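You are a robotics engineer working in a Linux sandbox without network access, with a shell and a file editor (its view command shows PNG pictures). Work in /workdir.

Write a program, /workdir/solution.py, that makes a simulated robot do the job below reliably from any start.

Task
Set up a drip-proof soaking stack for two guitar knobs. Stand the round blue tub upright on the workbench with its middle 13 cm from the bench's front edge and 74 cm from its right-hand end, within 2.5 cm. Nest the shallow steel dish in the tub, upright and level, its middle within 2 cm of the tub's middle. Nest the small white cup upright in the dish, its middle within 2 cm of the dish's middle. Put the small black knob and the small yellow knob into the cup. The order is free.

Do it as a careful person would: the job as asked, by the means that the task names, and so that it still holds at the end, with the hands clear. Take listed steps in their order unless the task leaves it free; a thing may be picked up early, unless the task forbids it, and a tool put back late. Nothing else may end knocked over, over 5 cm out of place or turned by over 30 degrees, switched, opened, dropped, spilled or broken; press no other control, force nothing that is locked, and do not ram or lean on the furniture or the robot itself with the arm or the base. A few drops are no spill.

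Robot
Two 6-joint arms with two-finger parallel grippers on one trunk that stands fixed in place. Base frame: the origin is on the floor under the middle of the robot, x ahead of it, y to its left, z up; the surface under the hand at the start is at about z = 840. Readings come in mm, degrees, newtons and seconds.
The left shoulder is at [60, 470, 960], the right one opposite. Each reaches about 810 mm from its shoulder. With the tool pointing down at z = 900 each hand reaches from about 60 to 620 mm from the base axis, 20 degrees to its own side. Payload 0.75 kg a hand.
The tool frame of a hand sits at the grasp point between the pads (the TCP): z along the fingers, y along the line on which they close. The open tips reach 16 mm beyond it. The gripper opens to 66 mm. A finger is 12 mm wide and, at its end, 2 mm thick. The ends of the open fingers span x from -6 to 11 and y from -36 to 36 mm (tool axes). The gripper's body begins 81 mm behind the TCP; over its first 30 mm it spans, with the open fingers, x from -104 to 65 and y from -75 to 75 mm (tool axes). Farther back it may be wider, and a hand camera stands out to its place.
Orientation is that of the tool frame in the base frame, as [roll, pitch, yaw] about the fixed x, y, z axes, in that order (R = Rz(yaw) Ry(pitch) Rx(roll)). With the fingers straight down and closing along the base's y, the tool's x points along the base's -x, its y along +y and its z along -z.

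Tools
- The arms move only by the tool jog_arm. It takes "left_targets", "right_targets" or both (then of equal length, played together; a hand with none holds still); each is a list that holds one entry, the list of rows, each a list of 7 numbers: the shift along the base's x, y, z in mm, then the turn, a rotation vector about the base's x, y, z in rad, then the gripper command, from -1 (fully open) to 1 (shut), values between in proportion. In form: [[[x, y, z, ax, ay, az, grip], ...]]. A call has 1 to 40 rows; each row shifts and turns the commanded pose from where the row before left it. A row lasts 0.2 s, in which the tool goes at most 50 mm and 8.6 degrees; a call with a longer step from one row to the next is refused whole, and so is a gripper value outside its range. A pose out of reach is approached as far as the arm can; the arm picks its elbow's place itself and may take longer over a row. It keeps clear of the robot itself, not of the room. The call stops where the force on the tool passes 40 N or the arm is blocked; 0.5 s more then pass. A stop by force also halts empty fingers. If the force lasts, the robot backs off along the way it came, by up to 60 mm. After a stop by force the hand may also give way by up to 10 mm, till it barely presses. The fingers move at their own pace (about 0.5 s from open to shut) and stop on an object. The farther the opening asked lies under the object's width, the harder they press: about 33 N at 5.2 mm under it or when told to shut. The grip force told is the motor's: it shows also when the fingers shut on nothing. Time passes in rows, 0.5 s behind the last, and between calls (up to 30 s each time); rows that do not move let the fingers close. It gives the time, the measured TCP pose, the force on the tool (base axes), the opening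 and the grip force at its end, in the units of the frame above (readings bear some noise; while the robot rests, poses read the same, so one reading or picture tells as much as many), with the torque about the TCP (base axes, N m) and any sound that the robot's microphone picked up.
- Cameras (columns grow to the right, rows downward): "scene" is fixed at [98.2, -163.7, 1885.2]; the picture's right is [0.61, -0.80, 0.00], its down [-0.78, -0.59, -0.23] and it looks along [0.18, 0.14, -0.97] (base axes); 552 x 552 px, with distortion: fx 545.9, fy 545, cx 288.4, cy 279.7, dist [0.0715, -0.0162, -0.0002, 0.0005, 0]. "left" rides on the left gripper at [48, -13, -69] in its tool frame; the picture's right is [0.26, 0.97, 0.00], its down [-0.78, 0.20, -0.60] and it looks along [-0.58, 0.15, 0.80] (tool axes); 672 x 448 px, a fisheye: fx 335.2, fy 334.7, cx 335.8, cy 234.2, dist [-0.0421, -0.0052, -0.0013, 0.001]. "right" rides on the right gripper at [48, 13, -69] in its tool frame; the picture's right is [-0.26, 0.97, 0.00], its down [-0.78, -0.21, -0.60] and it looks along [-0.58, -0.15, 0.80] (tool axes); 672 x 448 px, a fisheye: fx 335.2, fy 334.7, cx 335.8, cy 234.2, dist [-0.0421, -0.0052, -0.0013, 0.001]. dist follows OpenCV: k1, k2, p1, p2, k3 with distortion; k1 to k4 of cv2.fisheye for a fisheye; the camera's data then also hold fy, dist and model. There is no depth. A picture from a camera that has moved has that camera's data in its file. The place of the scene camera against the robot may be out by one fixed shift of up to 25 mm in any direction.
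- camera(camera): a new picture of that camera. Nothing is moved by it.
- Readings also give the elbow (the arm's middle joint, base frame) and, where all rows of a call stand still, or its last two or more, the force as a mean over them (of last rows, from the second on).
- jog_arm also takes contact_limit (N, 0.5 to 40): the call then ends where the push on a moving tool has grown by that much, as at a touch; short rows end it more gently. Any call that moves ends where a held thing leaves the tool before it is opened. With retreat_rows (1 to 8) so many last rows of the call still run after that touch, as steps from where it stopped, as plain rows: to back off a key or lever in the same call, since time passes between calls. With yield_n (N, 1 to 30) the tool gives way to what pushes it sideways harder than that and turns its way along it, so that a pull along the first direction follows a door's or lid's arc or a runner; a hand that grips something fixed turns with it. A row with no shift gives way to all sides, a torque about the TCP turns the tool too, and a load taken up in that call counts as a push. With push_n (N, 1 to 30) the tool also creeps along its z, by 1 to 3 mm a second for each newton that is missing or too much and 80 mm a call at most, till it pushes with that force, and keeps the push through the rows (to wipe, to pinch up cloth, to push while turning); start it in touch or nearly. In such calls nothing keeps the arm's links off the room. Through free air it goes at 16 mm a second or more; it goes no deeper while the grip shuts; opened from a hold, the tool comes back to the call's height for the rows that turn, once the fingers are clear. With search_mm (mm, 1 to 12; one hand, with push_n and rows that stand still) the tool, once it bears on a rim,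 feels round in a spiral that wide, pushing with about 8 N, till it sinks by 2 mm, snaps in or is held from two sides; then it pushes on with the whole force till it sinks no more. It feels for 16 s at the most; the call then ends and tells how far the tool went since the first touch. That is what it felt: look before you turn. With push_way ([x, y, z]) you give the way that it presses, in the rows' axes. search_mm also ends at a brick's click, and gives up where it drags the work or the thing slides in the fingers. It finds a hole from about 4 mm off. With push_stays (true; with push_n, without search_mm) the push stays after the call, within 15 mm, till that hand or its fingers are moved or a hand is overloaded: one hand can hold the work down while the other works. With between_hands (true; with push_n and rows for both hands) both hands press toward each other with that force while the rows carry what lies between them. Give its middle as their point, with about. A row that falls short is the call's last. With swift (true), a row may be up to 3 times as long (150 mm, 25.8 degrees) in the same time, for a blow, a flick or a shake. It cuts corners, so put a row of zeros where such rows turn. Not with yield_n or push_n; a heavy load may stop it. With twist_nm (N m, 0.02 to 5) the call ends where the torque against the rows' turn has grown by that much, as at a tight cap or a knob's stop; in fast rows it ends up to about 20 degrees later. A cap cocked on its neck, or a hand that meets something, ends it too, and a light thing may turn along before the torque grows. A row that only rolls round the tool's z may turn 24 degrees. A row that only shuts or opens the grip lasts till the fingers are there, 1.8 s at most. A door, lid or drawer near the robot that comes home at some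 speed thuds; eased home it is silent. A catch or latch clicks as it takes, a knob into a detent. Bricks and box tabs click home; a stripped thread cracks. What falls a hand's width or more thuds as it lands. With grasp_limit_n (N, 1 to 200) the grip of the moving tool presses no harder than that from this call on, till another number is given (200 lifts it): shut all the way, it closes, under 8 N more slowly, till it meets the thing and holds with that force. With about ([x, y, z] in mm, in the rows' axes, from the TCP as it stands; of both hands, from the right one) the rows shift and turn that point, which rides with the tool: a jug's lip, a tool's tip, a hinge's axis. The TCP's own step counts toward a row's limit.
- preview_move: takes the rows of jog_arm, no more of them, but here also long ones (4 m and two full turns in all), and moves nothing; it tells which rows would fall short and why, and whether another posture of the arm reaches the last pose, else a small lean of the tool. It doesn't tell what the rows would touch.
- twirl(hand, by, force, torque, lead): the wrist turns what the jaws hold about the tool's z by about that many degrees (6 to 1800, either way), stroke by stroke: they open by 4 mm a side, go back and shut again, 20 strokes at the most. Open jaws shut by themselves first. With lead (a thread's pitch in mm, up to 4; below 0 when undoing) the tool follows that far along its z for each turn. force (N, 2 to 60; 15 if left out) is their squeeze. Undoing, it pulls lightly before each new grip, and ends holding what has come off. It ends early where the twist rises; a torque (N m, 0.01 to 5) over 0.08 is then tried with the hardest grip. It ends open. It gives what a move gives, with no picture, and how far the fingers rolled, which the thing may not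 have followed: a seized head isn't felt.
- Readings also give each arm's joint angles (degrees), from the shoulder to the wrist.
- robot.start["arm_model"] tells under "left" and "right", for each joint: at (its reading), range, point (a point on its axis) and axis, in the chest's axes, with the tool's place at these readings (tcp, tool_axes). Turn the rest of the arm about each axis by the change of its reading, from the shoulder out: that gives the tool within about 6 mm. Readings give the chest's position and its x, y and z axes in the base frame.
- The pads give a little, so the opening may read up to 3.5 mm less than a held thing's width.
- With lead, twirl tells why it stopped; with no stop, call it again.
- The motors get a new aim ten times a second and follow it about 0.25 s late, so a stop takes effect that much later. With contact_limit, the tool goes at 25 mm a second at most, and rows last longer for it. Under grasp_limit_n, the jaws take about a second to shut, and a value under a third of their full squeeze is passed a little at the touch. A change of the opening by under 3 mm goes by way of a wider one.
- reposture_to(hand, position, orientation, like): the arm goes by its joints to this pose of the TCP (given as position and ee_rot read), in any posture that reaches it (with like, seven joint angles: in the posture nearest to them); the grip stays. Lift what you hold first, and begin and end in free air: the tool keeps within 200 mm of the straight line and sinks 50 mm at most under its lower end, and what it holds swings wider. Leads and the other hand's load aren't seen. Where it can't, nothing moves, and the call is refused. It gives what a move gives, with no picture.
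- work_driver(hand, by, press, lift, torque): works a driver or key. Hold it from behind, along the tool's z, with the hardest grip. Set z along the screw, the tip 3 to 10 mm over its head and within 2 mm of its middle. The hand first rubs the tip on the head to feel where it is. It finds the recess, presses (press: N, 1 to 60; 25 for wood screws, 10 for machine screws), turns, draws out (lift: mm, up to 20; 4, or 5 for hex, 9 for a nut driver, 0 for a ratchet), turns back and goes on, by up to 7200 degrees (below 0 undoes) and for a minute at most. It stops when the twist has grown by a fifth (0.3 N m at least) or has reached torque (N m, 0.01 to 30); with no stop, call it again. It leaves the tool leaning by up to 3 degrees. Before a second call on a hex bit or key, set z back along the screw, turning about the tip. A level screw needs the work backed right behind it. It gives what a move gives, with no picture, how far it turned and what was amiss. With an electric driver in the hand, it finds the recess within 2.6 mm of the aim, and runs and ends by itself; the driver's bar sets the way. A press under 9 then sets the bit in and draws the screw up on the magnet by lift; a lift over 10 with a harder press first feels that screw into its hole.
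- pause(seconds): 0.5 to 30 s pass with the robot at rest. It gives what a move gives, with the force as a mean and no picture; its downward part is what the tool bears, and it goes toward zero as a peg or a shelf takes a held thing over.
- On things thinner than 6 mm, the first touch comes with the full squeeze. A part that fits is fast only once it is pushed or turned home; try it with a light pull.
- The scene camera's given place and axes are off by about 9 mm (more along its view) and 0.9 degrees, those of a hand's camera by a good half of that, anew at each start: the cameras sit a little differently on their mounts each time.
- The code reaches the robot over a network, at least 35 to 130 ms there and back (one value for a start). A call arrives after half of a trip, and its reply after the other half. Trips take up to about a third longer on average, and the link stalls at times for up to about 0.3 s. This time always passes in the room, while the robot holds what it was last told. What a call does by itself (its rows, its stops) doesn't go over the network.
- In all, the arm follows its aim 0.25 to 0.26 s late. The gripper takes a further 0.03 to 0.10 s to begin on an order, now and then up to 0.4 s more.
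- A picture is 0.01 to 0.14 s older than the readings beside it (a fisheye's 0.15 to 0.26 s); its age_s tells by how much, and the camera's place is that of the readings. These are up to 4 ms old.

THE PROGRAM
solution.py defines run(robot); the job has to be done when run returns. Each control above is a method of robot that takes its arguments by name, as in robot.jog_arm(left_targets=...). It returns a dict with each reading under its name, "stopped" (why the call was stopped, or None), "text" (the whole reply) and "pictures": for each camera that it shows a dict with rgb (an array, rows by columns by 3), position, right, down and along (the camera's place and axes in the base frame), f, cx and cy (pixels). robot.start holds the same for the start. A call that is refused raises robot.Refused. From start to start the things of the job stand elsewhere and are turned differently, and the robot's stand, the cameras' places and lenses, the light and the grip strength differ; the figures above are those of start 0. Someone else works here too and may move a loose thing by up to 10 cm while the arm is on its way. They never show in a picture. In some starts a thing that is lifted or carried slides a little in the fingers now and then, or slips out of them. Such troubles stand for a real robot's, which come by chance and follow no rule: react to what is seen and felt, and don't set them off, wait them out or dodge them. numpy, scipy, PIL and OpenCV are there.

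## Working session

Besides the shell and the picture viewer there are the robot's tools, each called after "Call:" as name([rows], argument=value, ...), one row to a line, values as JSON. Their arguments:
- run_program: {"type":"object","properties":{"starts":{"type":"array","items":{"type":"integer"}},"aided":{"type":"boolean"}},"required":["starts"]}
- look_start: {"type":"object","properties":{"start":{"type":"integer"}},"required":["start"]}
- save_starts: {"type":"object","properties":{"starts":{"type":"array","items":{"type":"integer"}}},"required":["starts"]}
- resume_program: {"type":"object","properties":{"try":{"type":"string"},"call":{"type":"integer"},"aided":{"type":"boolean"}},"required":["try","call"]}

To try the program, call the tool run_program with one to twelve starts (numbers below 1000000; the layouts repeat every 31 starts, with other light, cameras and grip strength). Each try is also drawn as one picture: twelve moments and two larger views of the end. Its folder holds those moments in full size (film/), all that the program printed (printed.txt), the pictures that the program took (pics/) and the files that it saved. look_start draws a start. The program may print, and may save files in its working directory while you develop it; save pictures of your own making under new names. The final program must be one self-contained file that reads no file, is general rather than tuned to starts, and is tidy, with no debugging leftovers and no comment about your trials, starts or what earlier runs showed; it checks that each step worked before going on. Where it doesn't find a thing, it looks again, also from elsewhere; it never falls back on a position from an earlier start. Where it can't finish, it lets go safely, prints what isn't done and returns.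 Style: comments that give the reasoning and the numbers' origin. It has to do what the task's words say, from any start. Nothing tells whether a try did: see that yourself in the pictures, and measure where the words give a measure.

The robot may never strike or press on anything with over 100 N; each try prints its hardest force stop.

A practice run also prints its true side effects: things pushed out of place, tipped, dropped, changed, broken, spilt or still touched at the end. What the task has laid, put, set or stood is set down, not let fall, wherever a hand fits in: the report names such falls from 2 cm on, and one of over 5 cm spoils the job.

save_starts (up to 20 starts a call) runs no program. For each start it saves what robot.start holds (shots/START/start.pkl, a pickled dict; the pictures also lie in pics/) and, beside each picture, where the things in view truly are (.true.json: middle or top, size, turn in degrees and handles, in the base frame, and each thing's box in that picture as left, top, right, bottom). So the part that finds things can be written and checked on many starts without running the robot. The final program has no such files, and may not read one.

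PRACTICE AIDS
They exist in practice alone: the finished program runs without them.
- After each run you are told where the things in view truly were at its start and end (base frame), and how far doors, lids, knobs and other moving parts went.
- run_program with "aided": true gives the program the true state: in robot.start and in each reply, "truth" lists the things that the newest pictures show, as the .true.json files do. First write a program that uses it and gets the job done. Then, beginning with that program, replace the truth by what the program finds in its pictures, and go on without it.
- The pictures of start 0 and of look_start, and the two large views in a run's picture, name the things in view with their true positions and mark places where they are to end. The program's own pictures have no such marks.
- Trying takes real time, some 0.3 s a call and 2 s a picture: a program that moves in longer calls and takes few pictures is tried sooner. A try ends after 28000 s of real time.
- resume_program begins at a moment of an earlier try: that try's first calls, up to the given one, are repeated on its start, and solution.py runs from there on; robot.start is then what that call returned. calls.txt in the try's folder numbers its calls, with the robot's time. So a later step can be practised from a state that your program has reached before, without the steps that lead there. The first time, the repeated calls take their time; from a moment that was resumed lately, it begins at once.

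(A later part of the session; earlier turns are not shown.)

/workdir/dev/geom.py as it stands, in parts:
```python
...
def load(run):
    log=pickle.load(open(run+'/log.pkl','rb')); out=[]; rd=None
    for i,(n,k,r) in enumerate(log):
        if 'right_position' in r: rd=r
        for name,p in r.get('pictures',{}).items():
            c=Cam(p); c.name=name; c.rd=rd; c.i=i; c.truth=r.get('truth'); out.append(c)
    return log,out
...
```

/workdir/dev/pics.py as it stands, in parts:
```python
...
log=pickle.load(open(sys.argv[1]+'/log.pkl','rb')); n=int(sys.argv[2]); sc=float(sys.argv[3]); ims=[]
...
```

```bash
cd /workdir && cat src/c_find.py src/d_map.py src/e_grip.py
```

```text
class Thing:
    """A thing of the job: its shape as measured from pictures, and where it has been seen."""

    def __init__(self, name, rim, foot, height, floor=0.0):
        self.name = name
        self.rim, self.foot = rim, foot  # outer radii at the top and at the bottom
        self.height, self.floor = height, floor  # of its top and its inner floor over its foot
        self.is_knob = not floor
        self.spot = None  # where it is believed to be
        self.lost_at = None  # where it was last, if that is not known
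        self.last_hold = None  # the arm, grip and turn that set it down

    def radius(self, height):
        return self.foot + (self.rim - self.foot) * np.clip(height / self.height, 0, 1)


class Sighting:
    """Rays to points of an outline in one view.

    Each ray should meet its level at `radius` from the thing's middle: measured along its
    own normal where one is given (a line or a point), else radially (a ring).
    """

    def __init__(self, view, points, radius, where, quality, normals=None):
        self.view, self.rays, self.levels = view, view.rays(points), points[:, 2]
        self.radius, self.where, self.quality, self.normals = radius, where, quality, normals
        across = unit((points - where)[:, :2]) if normals is None else normals
        # Besides each point's own noise of a pixel, the whole outline may seem shifted by
        # half a pixel, and wider or narrower by 0.8 mm.
        pixel = view.pixel_size(points) ** 2 / np.maximum(view.position[2] - self.levels, 30) * 335
        noise = np.diag(pixel ** 2) + (0.3 ** 2 + (0.5 * pixel.mean()) ** 2) * across @ across.T
        if len(points) > 2:
            noise += 0.8 ** 2
        self.whiten = np.linalg.inv(np.linalg.cholesky(noise))

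    def misses(self, spot):
        """The misses in mm, with their slopes by the view's pose and by the spot's values."""
        view = self.view
        rays = self.rays @ view.axes.T
        points = view.position + rays * ((self.levels - view.position[2]) / rays[:, 2])[:, None]
        offsets = points[:, :2] - spot[:2]
        if self.normals is None:
            normals = unit(offsets)
        else:
            normals = self.normals @ turn(spot[2] * UP)[:2, :2].T
        by_shift = np.c_[normals, -(normals * rays[:, :2]).sum(1) / rays[:, 2]]
        by_view = np.c_[by_shift, np.cross(points - view.tips, by_shift)]
        by_spot = np.c_[-normals, normals[:, 0] * offsets[:, 1] - normals[:, 1] * offsets[:, 0]]
        return (normals * offsets).sum(1) - self.radius, by_view, by_spot


def ring_scores(view, thing, grid, least_share):
    """For each point of a level grid, how well edges and colour suit the thing's rim there."""
    step = grid[1, 0, 0] - grid[0, 0, 0]
    colours, seen = view.colours(grid, 0.4 * step / view.pixel_size(at_height(view.position, grid[0, 0, 2])))
    seen = cv2.erode(seen.astype(np.float32), np.ones((3, 3), np.uint8))
    colours = np.dstack([0.5 * np.log(colours[..., 1] + 0.2), 2 * tint(colours)])
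    along_x, along_y = np.gradient(cv2.GaussianBlur(colours, (0, 0), 0.8), axis=(0, 1))
    # An edge counts by its direction alone, either way round, once it is plainly there.
    strength = (along_x ** 2 + along_y ** 2).sum(2) + 0.03 ** 2
    cosine = (along_x ** 2 - along_y ** 2).sum(2) / strength * seen
    sine = 2 * (along_x * along_y).sum(2) / strength * seen
    radius = thing.rim / step
    x, y = np.mgrid[-int(radius) - 3:int(radius) + 4, -int(radius) - 3:int(radius) + 4]
    ring = np.exp(-0.5 * ((np.hypot(x, y) - radius + 0.3) / 0.7) ** 2)
    ring /= ring.sum()
    inside = 1.0 * (np.hypot(x, y) < 0.9 * radius)

    def spread(image, kernel):
        return cv2.filter2D(image.astype(np.float32), -1, kernel, borderType=cv2.BORDER_CONSTANT)

    angle = 2 * np.arctan2(y, x)
    score = spread(cosine, ring * np.cos(angle)) + spread(sine, ring * np.sin(angle))
    score /= np.maximum(spread(seen, ring), least_share)
    low, high = (0.45, 1.0) if thing.name == "tub" else (0.07, 0.5)
    if thing.name == "tub":
        inside *= np.hypot(x, y) > 0.75 * radius  # the middle may hold the dish
    suits = seen * (colours[..., 1] > 2 * low) * (colours[..., 1] < 2 * high)
    return score * np.minimum(spread(suits, inside) / (spread(seen, inside) + 1) / 0.6, 1)


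def trace_ring(view, middle, radius, reach, axes=np.eye(3)):
    """Edge points near a ring that lies in the first two of `axes`, and their share of its length."""
    angles = np.linspace(0, 2 * np.pi, 72, endpoint=False)
    outward = heading(angles) @ axes.T
    pixel = view.pixel_size(middle)
    offsets = np.arange(-reach - pixel, reach + pixel, pixel / 3)
    spokes = middle + (radius + offsets)[:, None] * outward[:, None]
    colours, seen = view.colours(spokes, 0.8)
    colours = np.dstack([0.25 * np.log(colours[..., 1] + 0.2), 2 * tint(colours)])
    steps = np.linalg.norm(colours[:, 6:] - colours[:, :-6], axis=2)
    best = steps.argmax(1)
    seen = seen.all(1)
    good = seen & (steps.max(1) > 0.04) & (best > 0) & (best < steps.shape[1] - 1)
    return spokes[np.arange(len(angles)), best + 3][good], seen.mean()


def find_vessel(view, thing, around, half, z):
    """The best sighting of a round vessel whose foot is at height z, within a square."""
    step = thing.rim / 18
    grid = plane_grid(around, z + thing.height, half + thing.rim + 4 * step, step)
    # Where the vessel is expected, a quarter of its rim will do; elsewhere it takes more.
    scores = ring_scores(view, thing, grid, 0.3 if half < 50 else 0.6)
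    rise = view.position[2] - z - thing.height
    scores *= np.linalg.norm((grid - view.position)[..., :2], axis=2) < 1.3 * rise
    scores *= np.abs(grid - around)[..., :2].max(2) <= half
    if scores.max() < 0.42:
        return []
    middle, radius = grid[np.unravel_index(scores.argmax(), scores.shape)], thing.rim
    pixel = view.pixel_size(middle)
    for reach in (1.5 * step + pixel, 1.0 + 1.5 * pixel):
        points, share = trace_ring(view, middle, radius, reach)
        if len(points) < 15:
            return []
        fit = least_squares(
            lambda ring: np.r_[np.linalg.norm(points[:, :2] - ring[:2], axis=1) - ring[2],
                               (ring[2] - thing.rim) / 3],
            np.r_[middle[:2], radius], loss="cauchy", f_scale=0.3 + 0.5 * pixel)
        middle, radius = np.r_[fit.x[:2], middle[2]], fit.x[2]
    points = points[np.abs(fit.fun[:-1]) < 0.6 + pixel]
    quality = scores.max() * len(points) / 72 / max(share, 0.1)
    info = (scores.max(), len(points) / 72 / max(share, 0.1), share, radius / thing.rim)
    if len(points) < 15 or quality < 0.42 or abs(radius - thing.rim) > 0.5 + 0.06 * thing.rim:
        DEBUG('reject', thing.name, middle, np.round(info, 2).tolist())
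        return []
    sighting = Sighting(view, points[::1 + len(points) // 25], thing.rim, at_height(middle, z), quality)
    sighting.info = info
    return [sighting]


def knob_body(thing, colours, ground=np.ones(3), strict=1.0):
    """Where colours are those of a knob's plastic, against a ground of the given colour."""
    if thing.name == "black knob":
        return colours.max(-1) < 0.5 / strict * ground.max()
    return (tint(colours) < min(tint(ground), 0) - 0.18 * strict) & (colours[..., 0] > 0.15)


def measure_knob(view, thing, near, z):
    """A sighting of the knob whose body shows at `near`, if its patch has a knob's size."""
    step = 0.5
    grid = plane_grid(near, z + 0.45 * thing.height, 30, step)
    colours, seen = view.colours(grid)
    if seen.mean() < 0.5:
        return None
    ground = np.median(colours[seen], 0)
    # Seen at a slant, the round patch of 23.5 mm is drawn out by the knob's height.
    slant = np.linalg.norm((near - view.position)[:2]) / (view.position - near)[2]
    due = np.array([23.5, 23.5 + 9 * slant * min(slant, 1) ** 0.5])
    cap = np.abs(tint(colours) - tint(ground) - 0.5) < 0.42
    closing = cv2.getStructuringElement(cv2.MORPH_ELLIPSE, (7, 7))
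    # Shadows or glare next to the knob may join its patch: then try stricter limits.
    for strict, with_cap in ((1.0, True), (1.5, True), (1.0, False), (1.5, False)):
        body = knob_body(thing, colours, ground, strict) & seen
        patch = cv2.morphologyEx((body | cap & with_cap).astype(np.uint8), cv2.MORPH_CLOSE, closing)
        _, labels = cv2.connectedComponents(patch | ~seen)
        central = labels[30:-30, 30:-30][body[30:-30, 30:-30]]
        if not len(central):
            continue
        patch = labels == np.bincount(central).argmax()
        hull = cv2.convexHull(cv2.findNonZero(patch.astype(np.uint8)))
        moments = cv2.moments(hull)
        misfit = np.abs(np.log((np.sort(cv2.minAreaRect(hull)[1]) + 1) * step / due)).max()
        roundness = 4 * np.pi * moments["m00"] / max(cv2.arcLength(hull, True), 1) ** 2
        filled = patch.sum() / max(moments["m00"], 1)
        if misfit < 0.2 and roundness > 0.88 and filled > (0.8 if with_cap else 0.45) and (
                seen[patch].all() and body[patch].sum() * step ** 2 > 100):
            middle = grid[0, 0] + step / moments["m00"] * np.array([moments["m01"], moments["m10"], 0])
            sighting = Sighting(view, np.array([middle, middle]), 0.0, at_height(middle, z),
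                                1 - misfit - 0.3 * (not with_cap), np.eye(2))
            sighting.info = (misfit, roundness, filled, body[patch].sum() * step ** 2, slant, strict, with_cap)
            return sighting
    return None


def find_knob(view, thing, around, half, z):
    """Sightings of what looks like this knob, within a square."""
    step = 1.0
    grid = plane_grid(around, z + 0.45 * thing.height, half + 15, step)
    colours, seen = view.colours(grid)
    seen &= np.linalg.norm((grid - view.position)[..., :2], axis=2) < 1.1 * (view.position[2] - z)
    body = (knob_body(thing, colours, strict=1.5) & seen).astype(np.uint8)
    body = cv2.morphologyEx(body, cv2.MORPH_CLOSE, np.ones((5, 5), np.uint8))
    _, _, boxes, _ = cv2.connectedComponentsWithStats(body)
    found = [measure_knob(view, thing, grid[top + height // 2, left + width // 2], z)
             for left, top, width, height, area in boxes[1:]
             if area > 40 and max(width, height) < 45]
    return [sighting for sighting in found if sighting]


def knob_in_cup(view, knob, cup):
    """Whether a good patch of the knob's colour shows through the cup's mouth."""
    foot = cup.spot.where
    grid = plane_grid(foot, foot[2] + 17, cup.foot, 0.5)
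    colours, seen = view.colours(grid)
    mouth = view.cast(grid, foot[2] + cup.height)
    seen &= (distance(mouth, foot) < cup.rim - 3) & (distance(grid, foot) < cup.foot)
    wall, wall_seen = view.colours(circle(foot + (cup.height - 12) * UP, cup.rim - 4))
    if not seen.any() or not wall_seen.any():
        return False
    # The cup's floor lies in shade, so the limits are stricter than on the bench.
    body = knob_body(knob, colours, np.median(wall[wall_seen], 0), 1.7) & seen
    DEBUG('   in cup', knob.name, body.sum() * 0.25, 'of', seen.sum() * 0.25)
    return body.sum() * 0.5 ** 2 > 40


def find_edge(view, inward):
    """The bench's edge that has the wood on its side `inward`: a long step from cold to warm."""
    rise = view.position[2] - BENCH_Z
    step = rise / 150
    grid = plane_grid(view.position, BENCH_Z, 1.3 * rise, step)
    if inward[1]:
        grid = grid.transpose(1, 0, 2)
    colours, seen = view.colours(grid)
    # The floor is far darker than the wood; walls and metal are greyer.
    wood = cv2.GaussianBlur(np.float32((colours[..., 0] > 0.58) & (tint(colours) < 0.1)), (0, 0), 1)
    # Coming from outside, the edge is where wood first goes on for 12 mm after 30 mm of none.
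    band = int(30 / step)
    summed = np.cumsum(wood * seen, 0)
    counted = np.cumsum(seen, 0)
    rows = np.arange(band, len(grid) // 2)
    short = int(12 / step)
    found = ((summed[rows - 2] < 4) & (counted[rows + short] - counted[rows - band] == band + short)
             & (summed[rows + short] - summed[rows] > 0.75 * short) & (wood[rows] > 0.3))
    columns = np.flatnonzero(found.any(0))
    if len(columns) * step < 80:
        return None
    rows = rows[found.argmax(0)[columns]]
    # Place each point to a fraction of a step, where the brightness rises fastest.
    slope = np.gradient(cv2.GaussianBlur(colours[..., 0].astype(np.float32), (0, 0), 1), axis=0)
    near = rows + np.arange(-3, 4)[:, None]
    weights = np.maximum(slope[near, columns], 0) ** 3 + 1e-9
    rows = (near * weights).sum(0) / weights.sum(0)
    points = grid[0, columns] + (rows * step)[:, None] * inward
    across, along = points @ inward, points @ np.cross(UP, inward)
    agree = np.zeros(len(points), bool)
    for skew in np.radians(np.arange(-10, 10.1, 0.2)):
        level = across - skew * along
        close = np.abs(level[:, None] - level[::4]) < 0.8 * step
        if close.sum(0).max() > agree.sum():
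            agree = close[:, close.sum(0).argmax()]
    if agree.sum() * step < 80:
        return None
    points = points[agree]
    points = points[np.linspace(0, len(points) - 1, 14).astype(int)][1:-1]
    sighting = Sighting(view, points, 0.0, points.mean(0), agree.sum() * step,
                        np.tile(inward[:2], (len(points), 1)))
    sighting.info = (agree.mean(), agree.sum() * step)
    return sighting


class Spot:
    """One stay of a thing in one place (or the bench's corner), with its sightings there."""

    def __init__(self, where, turn_spread=1e-4):
        self.values = np.array([where[0], where[1], 0.0])  # x, y and turn
        self.spread = np.array([1e3, 1e3, turn_spread])
        self.z = where[2]
        self.sightings = []

    @property
    def where(self):
        return at_height(self.values, self.z)


def adjust(arms, spots, rounds=3):
    """Fit the arms' errors, each view's pose and all places to all sightings at once."""
    views = list({sighting.view: 0 for spot in spots for sighting in spot.sightings})
    blocks = ([(arm, arm.errors, Arm.SPREAD) for arm in arms]
              + [(view, view.errors, View.SPREAD) for view in views]
              + [(spot, spot.values, spot.spread) for spot in spots])
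    ends = np.cumsum([len(values) for _, values, _ in blocks])
    index = {owner: np.arange(end - len(values), end)
             for (owner, values, _), end in zip(blocks, ends)}
    for _ in range(rounds):
        normal, pull = np.zeros((ends[-1], ends[-1])), np.zeros(ends[-1])

        def add(columns, slopes, misses):
            normal[np.ix_(columns, columns)] += slopes.T @ slopes
            pull[columns] -= slopes.T @ misses

        for owner, values, spread in blocks:
            add(index[owner], np.diag(1 / spread), values / spread * (spread < 1e3))
        for arm in arms:
            # The tips lie within some millimetres of their readings, which ties the map to the base.
            for view in [view for view in views if view.arm is arm][:6:2]:
                _, _, tcp, tool = arm.chain(view.joints)
                add(index[arm], view.slopes[:3, :len(Arm.SPREAD)] / 7,
                    (view.tips - tcp - tool @ TIP) / 7)
        for spot in spots:
            for sighting in spot.sightings:
                view = sighting.view
                misses, by_view, by_spot = (sighting.whiten @ part
                                            for part in sighting.misses(spot.values))
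                # A sighting that disagrees with the rest counts for less.
                weight = 1 / np.sqrt(1 + misses @ misses / 25)
                add(np.r_[index[view.arm], index[view], index[spot]],
                    weight * np.c_[by_view @ view.slopes, by_spot], weight * misses)
        change = np.linalg.solve(normal, pull)
        for owner, values, _ in blocks:
            values += change[index[owner]]
        for view in views:
            view.update()


KNOB_GRIP_HEIGHT = 5.5


def hand_points(gap):
    """Points over the fingers, the camera and the body's near face, in the hand's axes."""
    fingers = finger_outline(gap, np.arange(0, 76, 4))
    fingers = np.concatenate([fingers, (fingers + np.roll(fingers, 1, 2)) / 2], 2)
    body = np.mgrid[-107:63:8j, -75:75:7j, -97:-97:1j].reshape(3, -1).T
    camera = np.mgrid[30:70:3j, -35:35:4j, -72:-72:1j].reshape(3, -1).T
    return np.vstack([fingers.reshape(-1, 3), body, camera])


class Grip:
    """A way to hold a round thing: the tips' offset from its foot and the hand's axes.

    Both may be turned about the vertical at will, at picking up and again at setting down.
    """

    def __init__(self, offset, axes, open_gap, free_gap, force, sag=0.0):
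        self.offset, self.axes = np.array(offset, float), axes
        self.open_gap, self.free_gap, self.force = open_gap, free_gap, force
        self.sag = sag  # how far the thing tips away from the hand once it hangs

    def pose(self, foot, angle):
        about = turn(angle * UP)
        return foot + about @ self.offset, about @ self.axes


class Hold:
    """A thing in a hand, and where it was taken from."""

    def __init__(self, arm, thing, grip, origin, angle):
        self.arm, self.thing, self.grip, self.origin, self.angle = arm, thing, grip, origin, angle

    def outline(self, margin):
        """Points round the thing, in the hand's axes."""
        thing, grip = self.thing, self.grip
        points = np.vstack([circle(-margin * UP, thing.foot + margin),
                            circle((thing.height + margin) * UP, thing.rim + margin)])
        return (points - grip.offset) @ turn([0, grip.sag, 0]).T @ grip.axes

    def firm(self):
        """Whether the fingers' gap still tells of the thing; even a wall keeps them 2 mm apart."""
        return self.arm.gap > (30 if self.thing.name == "cup" else 8 if self.thing.is_knob else 0.9)


def grips(thing):
    """Ways to hold a thing, the better ones first."""
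    if thing.is_knob:
        # By its upper half, so that it hangs low in the cup.
        return [Grip([0, 0, KNOB_GRIP_HEIGHT], hand_axes(0.0, np.radians(lean)), 44, 25.5, 15)
                for lean in (0, 15, 30)]
    if thing.name == "cup":
        # Across its outside, above the dish's rim and above its own centre of weight.
        return [Grip([28 * np.tan(np.radians(lean)) / 3, 0, 28], hand_axes(0.0, np.radians(lean)),
                     OPEN_GAP, OPEN_GAP, 15) for lean in (8, 17, 26)]
    # The wide vessels are pinched by the wall, with the camera to either side. The fingers
    # lean with the tub's wall; in the tub there is no room to lean as far as the dish's.
    wall = np.arctan2(thing.rim - thing.foot, thing.height)
    if thing.name == "tub":
        lean, height, gaps = wall, thing.height - 30, (40, 30)
    else:
        lean, height, gaps = np.radians(10), thing.height - 13, (26, 16)
    radius = thing.radius(height) + (thing.height - height) * (np.tan(wall) - np.tan(lean)) / 2
    return [Grip([0.7 - radius, 0, height], hand_axes(side * np.pi / 2, lean, 0.0), *gaps, 200,
                 wall - lean) for side in (1, -1)]
```

```bash
cd /workdir && cat src/f_job.py
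```

```text
class Job:
    """Looks at the bench, does the first thing that is still amiss, and looks again."""

    FROM_FRONT, FROM_RIGHT = 130.0, 740.0
    # A thing further than this from its place is set again: about half of what the task
    # allows, which leaves room for the 2 to 5 mm that a measurement may be out.
    NEAR_ENOUGH = 11.0
    CLEAR_Z = 945.0  # empty fingertips pass 34 mm over the tub, the job's tallest thing
    # Fingertip places, yaws and leans (degrees) whose views together cover the strip of bench
    # within reach and its two edges, from enough directions to show the arm's errors.
    SWEEPS = {
        "right": [(370, -200, 1040, -40, -5), (330, -250, 1030, 90, 10), (330, -450, 1030, 90, 0),
                  (300, -330, 1050, 0, -15), (330, -660, 1060, -20, -15), (340, -600, 1040, -90, 5)],
        "left": [(340, 170, 1090, 60, 0), (300, 280, 1090, 0, -15), (310, 0, 1060, -85, 22),
                 (340, 400, 1080, -90, 0)],
    }

    def __init__(self, robot):
        self.robot = robot
        self.right, self.left = self.arms = [Arm(robot, "right"), Arm(robot, "left")]
        self.cameras = {arm: Camera(arm) for arm in self.arms}
        self.tub = Thing("tub", 98.5, 81.0, 71.0, 4.0)
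        self.dish = Thing("dish", 51.5, 38.0, 23.0, 4.0)
        self.cup = Thing("cup", 25.0, 20.0, 55.0, 4.0)
        self.knobs = [Thing(colour + " knob", 11.0, 12.0, 13.0) for colour in ("black", "yellow")]
        self.things = [self.tub, self.dish, self.cup] + self.knobs
        self.corner = None  # of the bench: its front edge and its right-hand end
        self.spots = []  # all that were ever seen, since each helps to fit the arms
        self.in_cup = set()
        self.hold = None

    # ---- Seeing

    def foot_z(self, thing, where):
        """The height that a thing stands at there: on the bench, or on the floors under it."""
        under = self.things[:min(self.things.index(thing), 2)]
        return BENCH_Z + sum(vessel.floor for vessel in under if self.within(where, vessel))

    @staticmethod
    def within(where, vessel):
        return bool(vessel.spot) and distance(vessel.spot.where, where) < vessel.foot

    def likely(self, thing, sighting):
        """Whether a sighting can be of this thing: on the bench, in reach, and not in the cup."""
        where = sighting.where
        depth = where[0] - self.corner.values[0]
        if not -15 < depth < 370 or where[1] < self.corner.values[1]:
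            return False
        if thing.is_knob and self.cup.spot:
            mouth = self.cup.spot.where + self.cup.height * UP
            if distance(sighting.view.cast(where, mouth[2]), mouth) < self.cup.rim:
                return False
        return thing is self.tub or distance(where, self.right.shoulder) < 700

    def find(self, view, thing, around=None):
        """The best sighting of a thing close round a place, or anywhere in the view, or None."""
        finder = find_knob if thing.is_knob else find_vessel
        if around is None:
            found = finder(view, thing, view.position, 1.1 * (view.position[2] - BENCH_Z), BENCH_Z)
        else:
            found = finder(view, thing, around, 20, self.foot_z(thing, around))
        best = max((sighting for sighting in found if self.likely(thing, sighting)),
                   key=lambda sighting: sighting.quality, default=None)
        if best and around is None and self.foot_z(thing, best.where) > BENCH_Z:
            return self.find(view, thing, best.where)
        return best

    def settle(self, thing, where):
        """Begin a new stay of a thing: its older sightings no longer say where it is."""
        thing.spot = Spot(where)
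        self.spots.append(thing.spot)

    def lose(self, thing, where):
        thing.spot, thing.lost_at, thing.last_hold = None, at_height(where, BENCH_Z), None

    def picture(self, arm):
        held = self.hold.outline(5) if self.hold and self.hold.arm is arm else None
        return View(self.cameras[arm], self.robot.camera(camera=arm.name)["pictures"][arm.name], held)

    def observe(self, arm, wanted=()):
        """Take a picture, bring the map up to date and tell which things it shows."""
        view = self.picture(arm)
        shown = []
        for thing in self.things:
            if self.hold and thing is self.hold.thing or thing in self.in_cup and thing not in wanted:
                continue
            sighting = thing.spot and self.find(view, thing, thing.spot.where)
            if not sighting and (thing in wanted or not thing.spot or view.shows(thing)):
                sighting = self.find(view, thing)
            if sighting:
                DEBUG('  see', thing.name, sighting.where, np.round(sighting.info, 2).tolist())
                gate = 3 + 4 * view.pixel_size(sighting.where)
                if not thing.spot or abs(thing.spot.z - sighting.where[2]) > 1 or (
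                        np.abs(sighting.misses(thing.spot.values)[0]).max() > gate):
                    DEBUG('  new spot', thing.name, 'was', thing.spot and thing.spot.where)
                    self.settle(thing, sighting.where)
                thing.spot.sightings.append(sighting)
                self.in_cup.discard(thing)
                shown.append(thing)
            elif thing in wanted and thing.is_knob and self.cup in shown and (
                    knob_in_cup(view, thing, self.cup)):
                thing.spot = None
                self.in_cup.add(thing)
                shown.append(thing)
        adjust(self.arms, self.spots, 2)
        return shown

    def sweep(self, arm):
        """Go through the arm's viewing poses, halting at each."""
        for x, y, z, yaw, lean in self.SWEEPS[arm.name]:
            self.travel(arm, np.array([x, y, z], float), hand_axes(*np.radians([yaw, lean])))
            yield

    def survey(self):
        """Find the bench's corner and the things, and learn both arms' errors from them."""
        views = []
        for arm in self.arms:
            camera = self.cameras[arm]
            own = [View(camera, self.robot.start["pictures"][arm.name])]
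            own += [self.picture(arm) for _ in self.sweep(arm)]
            camera.find_fingertips(own)
            for view in own:
                view.mask()
                view.update()
            camera.find_wood(own)
            views += own
        # Before the fit, the same thing may seem 40 mm apart in two views; after it, 8 mm.
        for gate in (40.0, 8.0):
            self.study(views, gate)
        DEBUG('survey', self.goal(), [(t.name[:3], t.spot and (t.spot.where[:2], ''.join(s.view.arm.name[0] for s in t.spot.sightings))) for t in self.things])

    def study(self, views, gate):
        edges = []
        for inward in np.eye(3)[:2]:
            found = [edge for edge in (find_edge(view, inward) for view in views) if edge]
            if not found:
                raise Stopped("an edge of the bench was not seen")
            levels = np.array([edge.where @ inward for edge in found])
            close = np.abs(levels[:, None] - levels) < 2 * gate
            agree = close[(close @ [edge.quality for edge in found]).argmax()]
            edges.append((np.median(levels[agree]), [found[i] for i in np.flatnonzero(agree)]))
        self.corner = Spot([edges[0][0], edges[1][0], BENCH_Z], np.radians(1.0))
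        self.corner.sightings = edges[0][1] + edges[1][1]
        self.spots = [self.corner]
        for thing in self.things:
            spots = []
            for sighting in filter(None, (self.find(view, thing) for view in views)):
                near = [spot for spot in spots if distance(spot.where, sighting.where) < gate]
                if not near:
                    near = [Spot(sighting.where)]
                    spots += near
                near[0].sightings.append(sighting)
            thing.spot = max(spots, default=None,
                             key=lambda spot: sum(sighting.quality for sighting in spot.sightings))
            self.spots += [thing.spot] if thing.spot else []
        adjust(self.arms, self.spots, 6)
        for view in views:
            view.update()

    def look(self, arm, top, radius, z, stances, wanted, near=None):
        """Observe from tip height z, where a level circle shows best, most steeply and,
        given a place where the hand is to go next, without straying from that."""
        camera = self.cameras[arm]
        clear = camera.clear_pixels(arm.gap, self.hold.outline(5)) if self.hold else (
            camera.clear_pixels(OPEN_GAP))
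        places = plane_grid(top, z, 240, 15).reshape(-1, 1, 3)
        options = []
        for axes in stances:
            seen = look_up(clear, camera.hand_pixels((circle(top, radius) - places) @ axes))
            eyes = places[:, 0] + axes @ camera.place
            merit = seen.mean(1) - 0.4 * (distance(eyes, top) / (eyes - top)[:, 2]) ** 2
            if near is not None:
                merit -= distance(places[:, 0], near) / 400
            options += [(value, tips, axes) for value, tips in zip(merit, places[:, 0])]
        for _, tips, axes in sorted(options, key=lambda option: -option[0]):
            if arm.reaches(tips, axes):
                self.travel(arm, tips, axes)
                return self.observe(arm, wanted)
        return []

    def look_down(self, arm, top, radius, wanted, turned=0.0):
        """Observe a circle from high enough to take it all in."""
        bearing = arm.bearing(top)
        if self.hold:
            stances = [self.hold.grip.pose(top, bearing + turned)[1]]
        else:
            stances = [hand_axes(bearing + turned, lean, bearing)
                       for lean in np.radians([-12, 0, 12, 24, 36])]
        z = max(top[2] + 35 + 1.2 * radius, self.clear_z())
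        return self.look(arm, top, radius, z, stances, wanted)

    def look_round(self, arm, thing, where):
        """Look for a thing within 10 cm of a place, from three sides; tell if it was seen."""
        wanted = [thing] + (self.knobs if thing is self.cup and not self.hold else [])
        return any(thing in self.look_down(arm, where + thing.height * UP, 110, wanted, turned)
                   for turned in (0.0, 1.5, -1.5))

    def locate(self, thing):
        """Look for a thing round where it was last, in the cup, and then all over the bench."""
        DEBUG('locate', thing.name, thing.lost_at)
        if thing.lost_at is not None:
            arm = self.left if thing.lost_at[1] > 60 else self.right
            if self.look_round(arm, thing, thing.lost_at):
                return
        if thing.is_knob and thing in self.look_into_cup([thing]):
            return
        for arm in self.arms[::-1] if thing is self.tub else self.arms:
            for _ in self.sweep(arm):
                if thing in self.observe(arm, [thing]):
                    return
        raise Stopped("the %s was not found" % thing.name)

    def look_into_cup(self, knobs):
        mouth = self.cup.spot.where + self.cup.height * UP
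        return self.look_down(self.right, mouth, self.cup.rim + 8, [self.cup] + knobs)

    def goal(self):
        about = turn(self.corner.values[2] * UP)
        return self.corner.where + about @ [self.FROM_FRONT, self.FROM_RIGHT, 0]

    # ---- Moving

    def clear_z(self):
        """The height at which the tips, and what they hold, pass over everything of the job."""
        if not self.hold:
            return self.CLEAR_Z
        lowest = (self.hold.outline(0) @ self.hold.grip.axes.T)[:, 2].min()
        return BENCH_Z + self.tub.height + 20 - lowest

    def go(self, arm, tips, axes, speed, within=np.inf):
        left = arm.move(tips, axes, speed, within)
        if self.hold and not self.hold.firm():
            raise Stopped("the %s slipped out of the fingers" % self.hold.thing.name)
        return left

    def rise(self, arm, z):
        """Draw the hand up to a height: straight up, or a little back where reach demands."""
        tips, axes = arm.pose()
        if tips[2] < z - 6:
            for back in (0.0, 0.3, 0.6):
                above = at_height(tips, z) - back * (z - tips[2]) * heading(arm.bearing(tips))
                if arm.reaches(above, axes):
                    break
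            self.go(arm, above, axes, 100)

    def travel(self, arm, tips, axes):
        """Bring a hand to a pose over the things, with the other hand out of its way."""
        self.make_way(arm, tips)
        z = self.clear_z()
        self.rise(arm, z)
        speed = 120 if self.hold else 180
        if tips[2] < z - 6:
            self.go(arm, at_height(tips, z), axes, speed)
            speed = 80
        self.go(arm, tips, axes, speed)

    def make_way(self, arm, tips):
        other = self.left if arm is self.right else self.right
        if distance(other.pose()[0], tips) < 380 and abs(other.pose()[0][1]) < 380:
            self.park(other)

    def park(self, arm):
        self.rise(arm, self.CLEAR_Z + 20)
        self.go(arm, arm.shoulder + [260, 0, 110], hand_axes(0.0), 180)

    def room(self, points, ignore=()):
        """How far these points stay from the walls of the things on the map."""
        least = np.inf
        for thing in self.things:
            if thing.spot and thing not in ignore:
                foot = thing.spot.where
                section = np.c_[distance(points, foot) - thing.foot, points[:, 2] - foot[2]]
                wall = np.array([thing.rim - thing.foot, thing.height])
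                share = np.clip(section @ wall / (wall @ wall), 0, 1)
                least = min(least, np.linalg.norm(section - share[:, None] * wall, axis=1).min())
        return least

    def best_turn(self, arm, grip, foot, gap, ignore):
        """The merit and the angle of the best turn of a grip at a place, or None."""
        options = []
        for turned in np.radians(np.arange(-160, 161, 20)):
            angle = arm.bearing(foot) + turned
            tips, axes = grip.pose(foot, angle)
            above = at_height(tips, max(tips[2] + 20, self.CLEAR_Z + 15))
            if arm.reaches(tips, axes) and arm.reaches(above, axes):
                room = self.room(tips + hand_points(gap) @ axes.T, ignore)
                cramped = max(170 - distance(tips - 216 * axes[:, 2], arm.shoulder), 0)
                twisted = max(abs(arm.solve(tips, axes)[5]) - 2.2, 0)
                options.append((min(room, 15) - 1.5 * abs(turned) - cramped / 10 - 10 * twisted,
                                angle))
        return max(options, default=None)

    def plan(self, thing, target):
        """The arm, the grip and its turn for picking a thing up, given where it is to go."""
        if thing.last_hold and distance(thing.spot.where, target) < 30:
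            # A pinch swings a vessel round till its wall lies flat between the pads. Taken
            # again just as it was left, it stays where it is seen.
            return thing.last_hold
        plans = []
        for arm in self.arms:
            for rank, grip in enumerate(grips(thing)):
                here = self.best_turn(arm, grip, thing.spot.where, grip.open_gap, [thing])
                there = here and self.best_turn(arm, grip, target, grip.free_gap, [thing, self.cup])
                if there:
                    plans.append((here[0] + there[0] / 2 - rank, arm, grip, here[1]))
        if not plans:
            raise Stopped("no hand can bring the %s to its place" % thing.name)
        DEBUG('plan', thing.name, [(round(float(p[0]), 1), p[1].name, round(np.degrees(p[3]))) for p in plans])
        return max(plans, key=lambda plan: plan[0])[1:]

    # ---- Handling

    def pick(self, thing, target):
        """Take hold of a thing and lift it a little, after a last look from just above it."""
        arm, grip, angle = self.plan(thing, target)
        planned = thing.spot.where
        tips, axes = grip.pose(planned, angle)
        top = planned + thing.height * UP
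        z = top[2] + 35 + 0.3 * thing.rim
        if self.room(at_height(tips, z) + hand_points(OPEN_GAP + 60) @ axes.T) < 25:
            z = max(z, self.CLEAR_Z)
        if thing not in self.look(arm, top, thing.rim + 8, z, [axes], [thing], tips):
            self.lose(thing, planned)
            raise Stopped("the %s is not where it was" % thing.name)
        if not thing.spot or distance(thing.spot.where, planned) > 8:
            raise Stopped("the %s has been moved" % thing.name)
        foot = thing.spot.where
        tips, axes = grip.pose(foot, angle)
        if grip.open_gap < OPEN_GAP:
            arm.set_gap(grip.open_gap)
        self.go(arm, tips + axes[:, 2] * (top[2] + 12 - tips[2]) / axes[2, 2], axes, 80, 2.5)
        left = self.go(arm, tips, axes, 40, 1.5)
        DEBUG('pick', thing.name, 'miss', arm.pose()[0] - tips)
        if left > 6:
            self.lose(thing, foot)
            raise Stopped("the fingers met something on the way to the %s" % thing.name)
        arm.set_gap(0, grasp_limit_n=grip.force)
        self.hold = Hold(arm, thing, grip, foot, angle)
        self.lose(thing, foot)
        DEBUG('gap', arm.gap)
        self.go(arm, tips + 20 * UP, axes, 40)

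    def put(self, foot, angle=None):
        """Lower the held thing till its foot is at this place, let go and draw the hand back."""
        arm, thing, grip = self.hold.arm, self.hold.thing, self.hold.grip
        if angle is None:
            angle = self.put_angle(foot)
        tips, axes = grip.pose(foot, angle)
        self.make_way(arm, tips)
        if thing is self.tub:
            self.go(arm, tips + 20 * UP, axes, 80, 2.5)
        else:
            self.travel(arm, at_height(tips, self.clear_z()), axes)
            self.go(arm, tips + (35 if grip.sag else 24) * UP, axes, 60, 2.0)
        left = self.go(arm, tips, axes, 30, 1.5 if thing.is_knob else 2.5)
        DEBUG('put', thing.name, 'miss', arm.pose()[0] - tips)
        if left > 15:
            raise Stopped("something lies under the %s" % thing.name)
        arm.set_gap(max(grip.free_gap, arm.gap + 4))
        self.hold = None
        if thing.is_knob:
            self.lose(thing, foot)
        else:
            self.settle(thing, foot)
            thing.last_hold = arm, grip, angle
        self.go(arm, tips - 30 * axes[:, 2], axes, 50)
        self.rise(arm, self.CLEAR_Z)
        arm.grip = -1.0

    def put_angle(self, foot):
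        hold = self.hold
        if distance(foot, hold.origin) < 30:
            return hold.angle
        best = self.best_turn(hold.arm, hold.grip, foot, hold.grip.free_gap, [self.cup])
        if not best:
            raise Stopped("the %s hand does not reach the %s's place" % (hold.arm.name, hold.thing.name))
        return best[1]

    def nest(self, thing, holder):
        """Put a thing into the middle of another, looking at that once more on arrival."""
        def foot():
            # The fingers fit 11 mm into the cup's mouth: a knob drops the rest of the way.
            lift = holder.height - 11 - KNOB_GRIP_HEIGHT if thing.is_knob else holder.floor
            return holder.spot.where + lift * UP

        self.pick(thing, foot())
        arm = self.hold.arm
        planned = holder.spot.where
        tips, axes = self.hold.grip.pose(foot(), self.put_angle(foot()))
        shown = self.look(arm, planned + holder.height * UP, holder.rim + 3, self.clear_z() + 15,
                          [axes], [holder], tips)
        if holder not in shown and not self.look_round(arm, holder, planned):
            self.lose(holder, planned)
            raise Stopped("the %s is not where it was" % holder.name)
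        self.put(foot())
        self.settle(holder, holder.spot.where)
        if thing.is_knob:
            self.look_into_cup([thing])
        else:
            self.check(thing)

    def stand(self, thing, where):
        """Set a thing on the bench."""
        self.pick(thing, where)
        self.put(where)
        self.check(thing)

    def check(self, thing, turned=0.0):
        """See that a vessel stands where it was set."""
        where = thing.spot.where
        if thing not in self.look_down(self.right, where + thing.height * UP, 105, [thing], turned):
            self.lose(thing, where)

    def free_place(self, thing):
        """The nearest place on the bench with room for a thing, clear of the tub's goal."""
        goal = self.goal()
        places = plane_grid(goal + [0, -250, 0], BENCH_Z, 200, 10).reshape(-1, 3)
        room = np.minimum(distance(places, goal) - self.tub.rim, places[:, 0] - self.corner.values[0])
        room = np.minimum(room, 2 * self.FROM_FRONT + 30 - (places[:, 0] - self.corner.values[0]))
        for other in self.things:
            if other.spot and other is not thing:
                room = np.minimum(room, distance(places, other.spot.where) - other.rim)
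        merit = np.minimum(room - thing.rim, 35) - distance(places, thing.spot.where) / 20
        return places[merit.argmax()]

    def recover(self):
        """After a step that failed: set down what is held, and bring both hands clear."""
        hold = self.hold
        if hold and hold.firm():
            self.put(hold.origin, hold.angle)
        elif hold:
            tips, axes = hold.arm.pose()
            self.lose(hold.thing, tips + axes @ hold.outline(0).mean(0))
            self.hold = None
        for arm in self.arms:
            if arm.pose()[0][2] < self.CLEAR_Z - 6:
                arm.set_gap(max(arm.gap, 16))
                self.rise(arm, self.CLEAR_Z)
            arm.grip = -1.0

    # ---- Deciding

    def amiss(self):
        """What is not yet as the task wants it, in the order in which it is put right."""
        faults = [knob for knob in self.knobs if knob not in self.in_cup]
        place = self.corner and self.goal()
        for vessel in self.things[:3]:
            if not vessel.spot or place is None or (
                    distance(vessel.spot.where, place) > self.NEAR_ENOUGH):
                faults.append(vessel)
            place = vessel.spot and vessel.spot.where
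        return faults

    def step(self):
        """Do the next thing. The knobs go in first, while the cup is easy to get at."""
        for thing in self.things:
            if not thing.spot and thing not in self.in_cup:
                return self.locate(thing)
        thing = self.amiss()[0]
        DEBUG('step', thing.name)
        if thing.is_knob:
            return self.nest(thing, self.cup)
        if thing is self.tub:
            start, goal = thing.spot.where, self.goal()
            way = start + np.linspace(0, 1, 30)[:, None] * (goal - start)
            for other in self.cup, self.dish:
                if not self.within(other.spot.where, thing) and (
                        distance(way, other.spot.where).min() < thing.rim + other.rim + 5):
                    return self.stand(other, self.free_place(other))
            return self.stand(thing, goal)
        if thing is self.dish and any(self.within(self.cup.spot.where, vessel)
                                      for vessel in (self.tub, self.dish)):
            return self.stand(self.cup, self.free_place(self.cup))
        return self.nest(thing, self.tub if thing is self.dish else self.dish)

    def work(self):
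        self.survey()
        for _ in range(20):
            try:
                if not self.amiss():
                    self.check(self.cup, 1.0)
                    if not self.amiss():
                        break
                self.step()
            except Stopped as reason:
                print(reason)
                DEBUG('STOPPED', reason)
                self.recover()
        for arm in self.arms:
            self.park(arm)
        DEBUG('end', self.goal(), [(t.name, t.spot and t.spot.where) for t in self.things])
        for thing in self.amiss():
            print("not done: the %s is not in its place" % thing.name)


def run(robot):
    Job(robot).work()
```

```bash
cd /workdir && ls runs && cat dev/logger.py dev/off.py dev/pics.py dev/res.py dev/calls.py && grep -h "in cup" runs/009*/debug.txt | head -60
```

```text
003_start0
004_start0
004_start2
004_start9
005_start0
006_start3
006_start6
007_start1
007_start10
007_start12
007_start17
007_start21
007_start26
007_start4
007_start7
008_start1
009_start0
009_start10
009_start11
009_start2
009_start5
009_start8


# ---------------------------------------------------------------- development wrapper
import pickle as _pickle, traceback as _tb, time as _time
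_lines = []; _robot = [None]
def DEBUG(*w): _lines.append('%3d ' % (len(_robot[0].log) - 1) + ' '.join(str(x) for x in w))
class _Log:
    def __init__(s, robot):
        s._r = robot; s.start = robot.start; s.Refused = robot.Refused; s.log = [('start', {}, robot.start)]
    def __getattr__(s, name):
        def call(**k):
            r = getattr(s._r, name)(**k); s.log.append((name, k, r))
            if r.get('stopped'): DEBUG('[stopped: %s]' % r['stopped'])
            return r
        return call
_run = run
def run(robot):
    np.set_printoptions(precision=1, suppress=True, linewidth=200)
    r = _robot[0] = _Log(robot)
    try: _run(r)
    except Exception: DEBUG(_tb.format_exc()); print(_tb.format_exc()[-600:])
    finally:
        _pickle.dump(r.log, open('log.pkl', 'wb')); open('debug.txt', 'w').write('\n'.join(_lines) + '\n')
        print('cpu %.0f s' % _time.process_time())
import sys,pickle,glob,os,time
import numpy as np
np.set_printoptions(precision=1,suppress=True,linewidth=200)
exec(''.join(open(f).read() for f in sorted(glob.glob('/workdir/src/*.py'))))
class Rb: pass
def replay(run):
    log=pickle.load(open(run+'/log.pkl','rb')); rb=Rb(); rb.start=log[0][2]; rb.log=log
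    arms={h:Arm(rb,h) for h in('left','right')}; cams={h:Camera(arms[h]) for h in arms}; views=[]; T=[]
    for i,(n,k,r) in enumerate(log):
        for h in arms:
            if h+'_position' in r: arms[h].read(r)
        for h,p in r.get('pictures',{}).items():
            if h in arms:
                v=View(cams[h],p); v.i=i; v.truth=r.get('truth'); views.append(v)
    return rb,arms,cams,views
def mosaic(f,ims,n,sc=1):
    ims=[cv2.resize(i,None,fx=sc,fy=sc,interpolation=cv2.INTER_AREA if sc<1 else cv2.INTER_CUBIC) for i in ims]
    while len(ims)%n: ims.append(np.zeros_like(ims[0]))
    H=max(i.shape[0] for i in ims);W=max(i.shape[1] for i in ims)
    ims=[np.pad(i,((0,H-i.shape[0]),(0,W-i.shape[1]),(0,0))) for i in ims]
    cv2.imwrite(f,np.vstack([np.hstack(ims[k:k+n]) for k in range(0,len(ims),n)])[...,::-1])
import sys,pickle,numpy as np,cv2
log=pickle.load(open(sys.argv[1]+'/log.pkl','rb')); n=int(sys.argv[2]); sc=float(sys.argv[3]); ims=[]
for i in map(int,sys.argv[4:]):
    for p in log[i][2]['pictures'].values():
        im=cv2.resize(p['rgb'][...,::-1],None,fx=sc,fy=sc,interpolation=cv2.INTER_AREA if sc<1 else cv2.INTER_CUBIC); cv2.putText(im,str(i),(5,18),0,0.6,(0,255,0),2); ims.append(im)
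while len(ims)%n: ims.append(np.zeros_like(ims[0]))
cv2.imwrite('/workdir/dev/m1.png',np.vstack([np.hstack(ims[k:k+n]) for k in range(0,len(ims),n)]))
import sys,pickle,numpy as np,glob,re
for run in sys.argv[1:]:
    log=pickle.load(open(run+'/log.pkl','rb')); T={}
    for n,k,r in log:
        ks=[t for t in r.get('truth',[]) if t['name']=='spare knob']
        for t in r.get('truth',[]): T[t['name']]=t
    d=open(run+'/debug.txt').read()
    out=run.split('/')[-1]+' calls %d '%len(log)
    if T:
        c=lambda n: np.array(T[n].get('centre',T[n].get('top'))[:2])
        out+='tub %s dish %s cup %s '%(c('plastic tub')-c('workbench front edge'),c('steel parts dish')-c('plastic tub'),c('dosing cup')-c('steel parts dish'))
    print(out,'steps',' '.join(x[:3] for x in re.findall(r'step (.*)',d)))
    for l in d.split('\n'):
        if re.search('STOPPED|stopped|locate|Error',l): print('     ',l[:170])
import sys,pickle,numpy as np
log=pickle.load(open(sys.argv[1]+'/log.pkl','rb')); a,b=int(sys.argv[2]),int(sys.argv[3]); N={'plastic tub':'tub','steel parts dish':'dish','dosing cup':'cup','spare knob':'knob'}; last={}
for i,(n,k,r) in enumerate(log):
    T={}
    for t in r.get('truth',[]):
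        if t['name'] in N: T.setdefault(N[t['name']],[]).append([int(x) for x in t['centre']]+[t.get('tilt')])
    ch={k:v for k,v in T.items() if last.get(k)!=v}; last.update(T)
    if not a<=i<=b: continue
    if n=='jog_arm':
        h=[x for x in k if x.endswith('targets')][0][:-8]
        print(i,h[0],len(k[h+'_targets'][0]),r[h+'_position'],'F',np.round(r.get(h+'_mean force',r[h+'_force'])).astype(int).tolist(),'gap',r[h+'_finger_gap'],r[h+'_grasp_force'],r['stopped'] or '',ch or '',[l for l in r['text'].split('\n') if 'sound' in l or 'heard' in l] or '')
    else: print(i,n[:3],ch or '')
 41    in cup black knob 215.75 of 1253.25
 60    in cup yellow knob 30.25 of 1253.25
 62    in cup yellow knob 27.0 of 1195.5
 64    in cup yellow knob 5.75 of 804.75
 67    in cup yellow knob 22.75 of 754.75
 69    in cup yellow knob 34.75 of 1253.25
 71    in cup yellow knob 6.25 of 1009.5
 73    in cup yellow knob 6.5 of 845.25
 77    in cup yellow knob 11.0 of 897.0
 92    in cup yellow knob 53.25 of 1195.75
 41    in cup black knob 229.5 of 1253.25
 60    in cup yellow knob 20.0 of 1253.25
 62    in cup yellow knob 7.5 of 887.0
 64    in cup yellow knob 0.0 of 990.5
 67    in cup yellow knob 14.25 of 829.75
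 69    in cup yellow knob 12.0 of 1253.25
 71    in cup yellow knob 0.0 of 399.5
 75    in cup yellow knob 0.0 of 264.25
 77    in cup yellow knob 13.0 of 1253.25
 92    in cup yellow knob 21.75 of 867.75
 94    in cup yellow knob 0.0 of 977.25
 97    in cup yellow knob 3.0 of 833.5
 99    in cup yellow knob 9.0 of 1253.25
101    in cup yellow knob 0.0 of 408.5
105    in cup yellow knob 0.0 of 269.0
107    in cup yellow knob 6.5 of 1253.25
122    in cup yellow knob 26.5 of 882.75
124    in cup yellow knob 0.5 of 975.25
127    in cup yellow knob 6.5 of 839.0
129    in cup yellow knob 13.5 of 1253.25
131    in cup yellow knob 0.0 of 410.5
135    in cup yellow knob 0.0 of 264.25
137    in cup yellow knob 5.25 of 1253.25
152    in cup yellow knob 4.75 of 871.0
154    in cup yellow knob 0.0 of 977.75
157    in cup yellow knob 1.0 of 847.25
159    in cup yellow knob 10.25 of 1253.25
161    in cup yellow knob 0.0 of 424.25
165    in cup yellow knob 0.0 of 269.25
167    in cup yellow knob 10.0 of 1253.25
182    in cup yellow knob 19.5 of 862.5
184    in cup yellow knob 0.0 of 977.5
187    in cup yellow knob 0.75 of 851.5
189    in cup yellow knob 28.75 of 1253.25
191    in cup yellow knob 0.0 of 406.0
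195    in cup yellow knob 0.0 of 259.5
197    in cup yellow knob 11.5 of 1253.25
212    in cup yellow knob 22.25 of 875.5
214    in cup yellow knob 0.0 of 981.75
217    in cup yellow knob 8.25 of 842.75
219    in cup yellow knob 10.0 of 1253.25
221    in cup yellow knob 0.0 of 417.75
225    in cup yellow knob 0.0 of 261.5
227    in cup yellow knob 9.25 of 1253.25
242    in cup yellow knob 6.0 of 875.25
244    in cup yellow knob 0.0 of 967.75
247    in cup yellow knob 16.0 of 842.0
249    in cup yellow knob 10.75 of 1253.25
251    in cup yellow knob 0.0 of 417.75
255    in cup yellow knob 0.0 of 266.0
```

```bash
cd /workdir/dev && for r in 0 2 5 8 10 11; do echo $r $(grep "in cup" ../runs/009_start$r/debug.txt | head -2); done; cat > crop.py <<'E'
import sys,pickle,numpy as np,cv2
# crop.py half ncols run:idx:cx:cy ...
h=int(sys.argv[1]); n=int(sys.argv[2]); ims=[]; L={}
for a in sys.argv[3:]:
    run,i,cx,cy=a.split(':')
    if run not in L: L[run]=pickle.load(open('/workdir/runs/'+run+'/log.pkl','rb'))
    p=list(L[run][int(i)][2]['pictures'].values())[0]
    im=cv2.getRectSubPix(p['rgb'][...,::-1].copy(),(2*h,2*h),(float(cx),float(cy)))
    im=cv2.resize(im,(300,300),interpolation=cv2.INTER_CUBIC); cv2.putText(im,run[4:]+':'+i,(5,18),0,0.5,(0,255,0),1); ims.append(im)
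while len(ims)%n: ims.append(np.zeros_like(ims[0]))
cv2.imwrite('/workdir/dev/m1.png',np.vstack([np.hstack(ims[k:k+n]) for k in range(0,len(ims),n)]))
E
python pics.py ../runs/009_start10 2 1 41 60
```

```text
0 41 in cup black knob 215.75 of 1253.25 60 in cup yellow knob 30.25 of 1253.25
2 39 in cup black knob 156.5 of 1253.25 59 in cup yellow knob 21.0 of 1253.25
5 47 in cup black knob 187.25 of 1253.25 70 in cup yellow knob 31.25 of 1253.25
8 42 in cup black knob 267.25 of 1253.25 64 in cup yellow knob 33.25 of 1253.25
10 41 in cup black knob 229.5 of 1253.25 60 in cup yellow knob 20.0 of 1253.25
11 52 in cup black knob 174.5 of 1253.25 71 in cup yellow knob 31.25 of 1253.25
```

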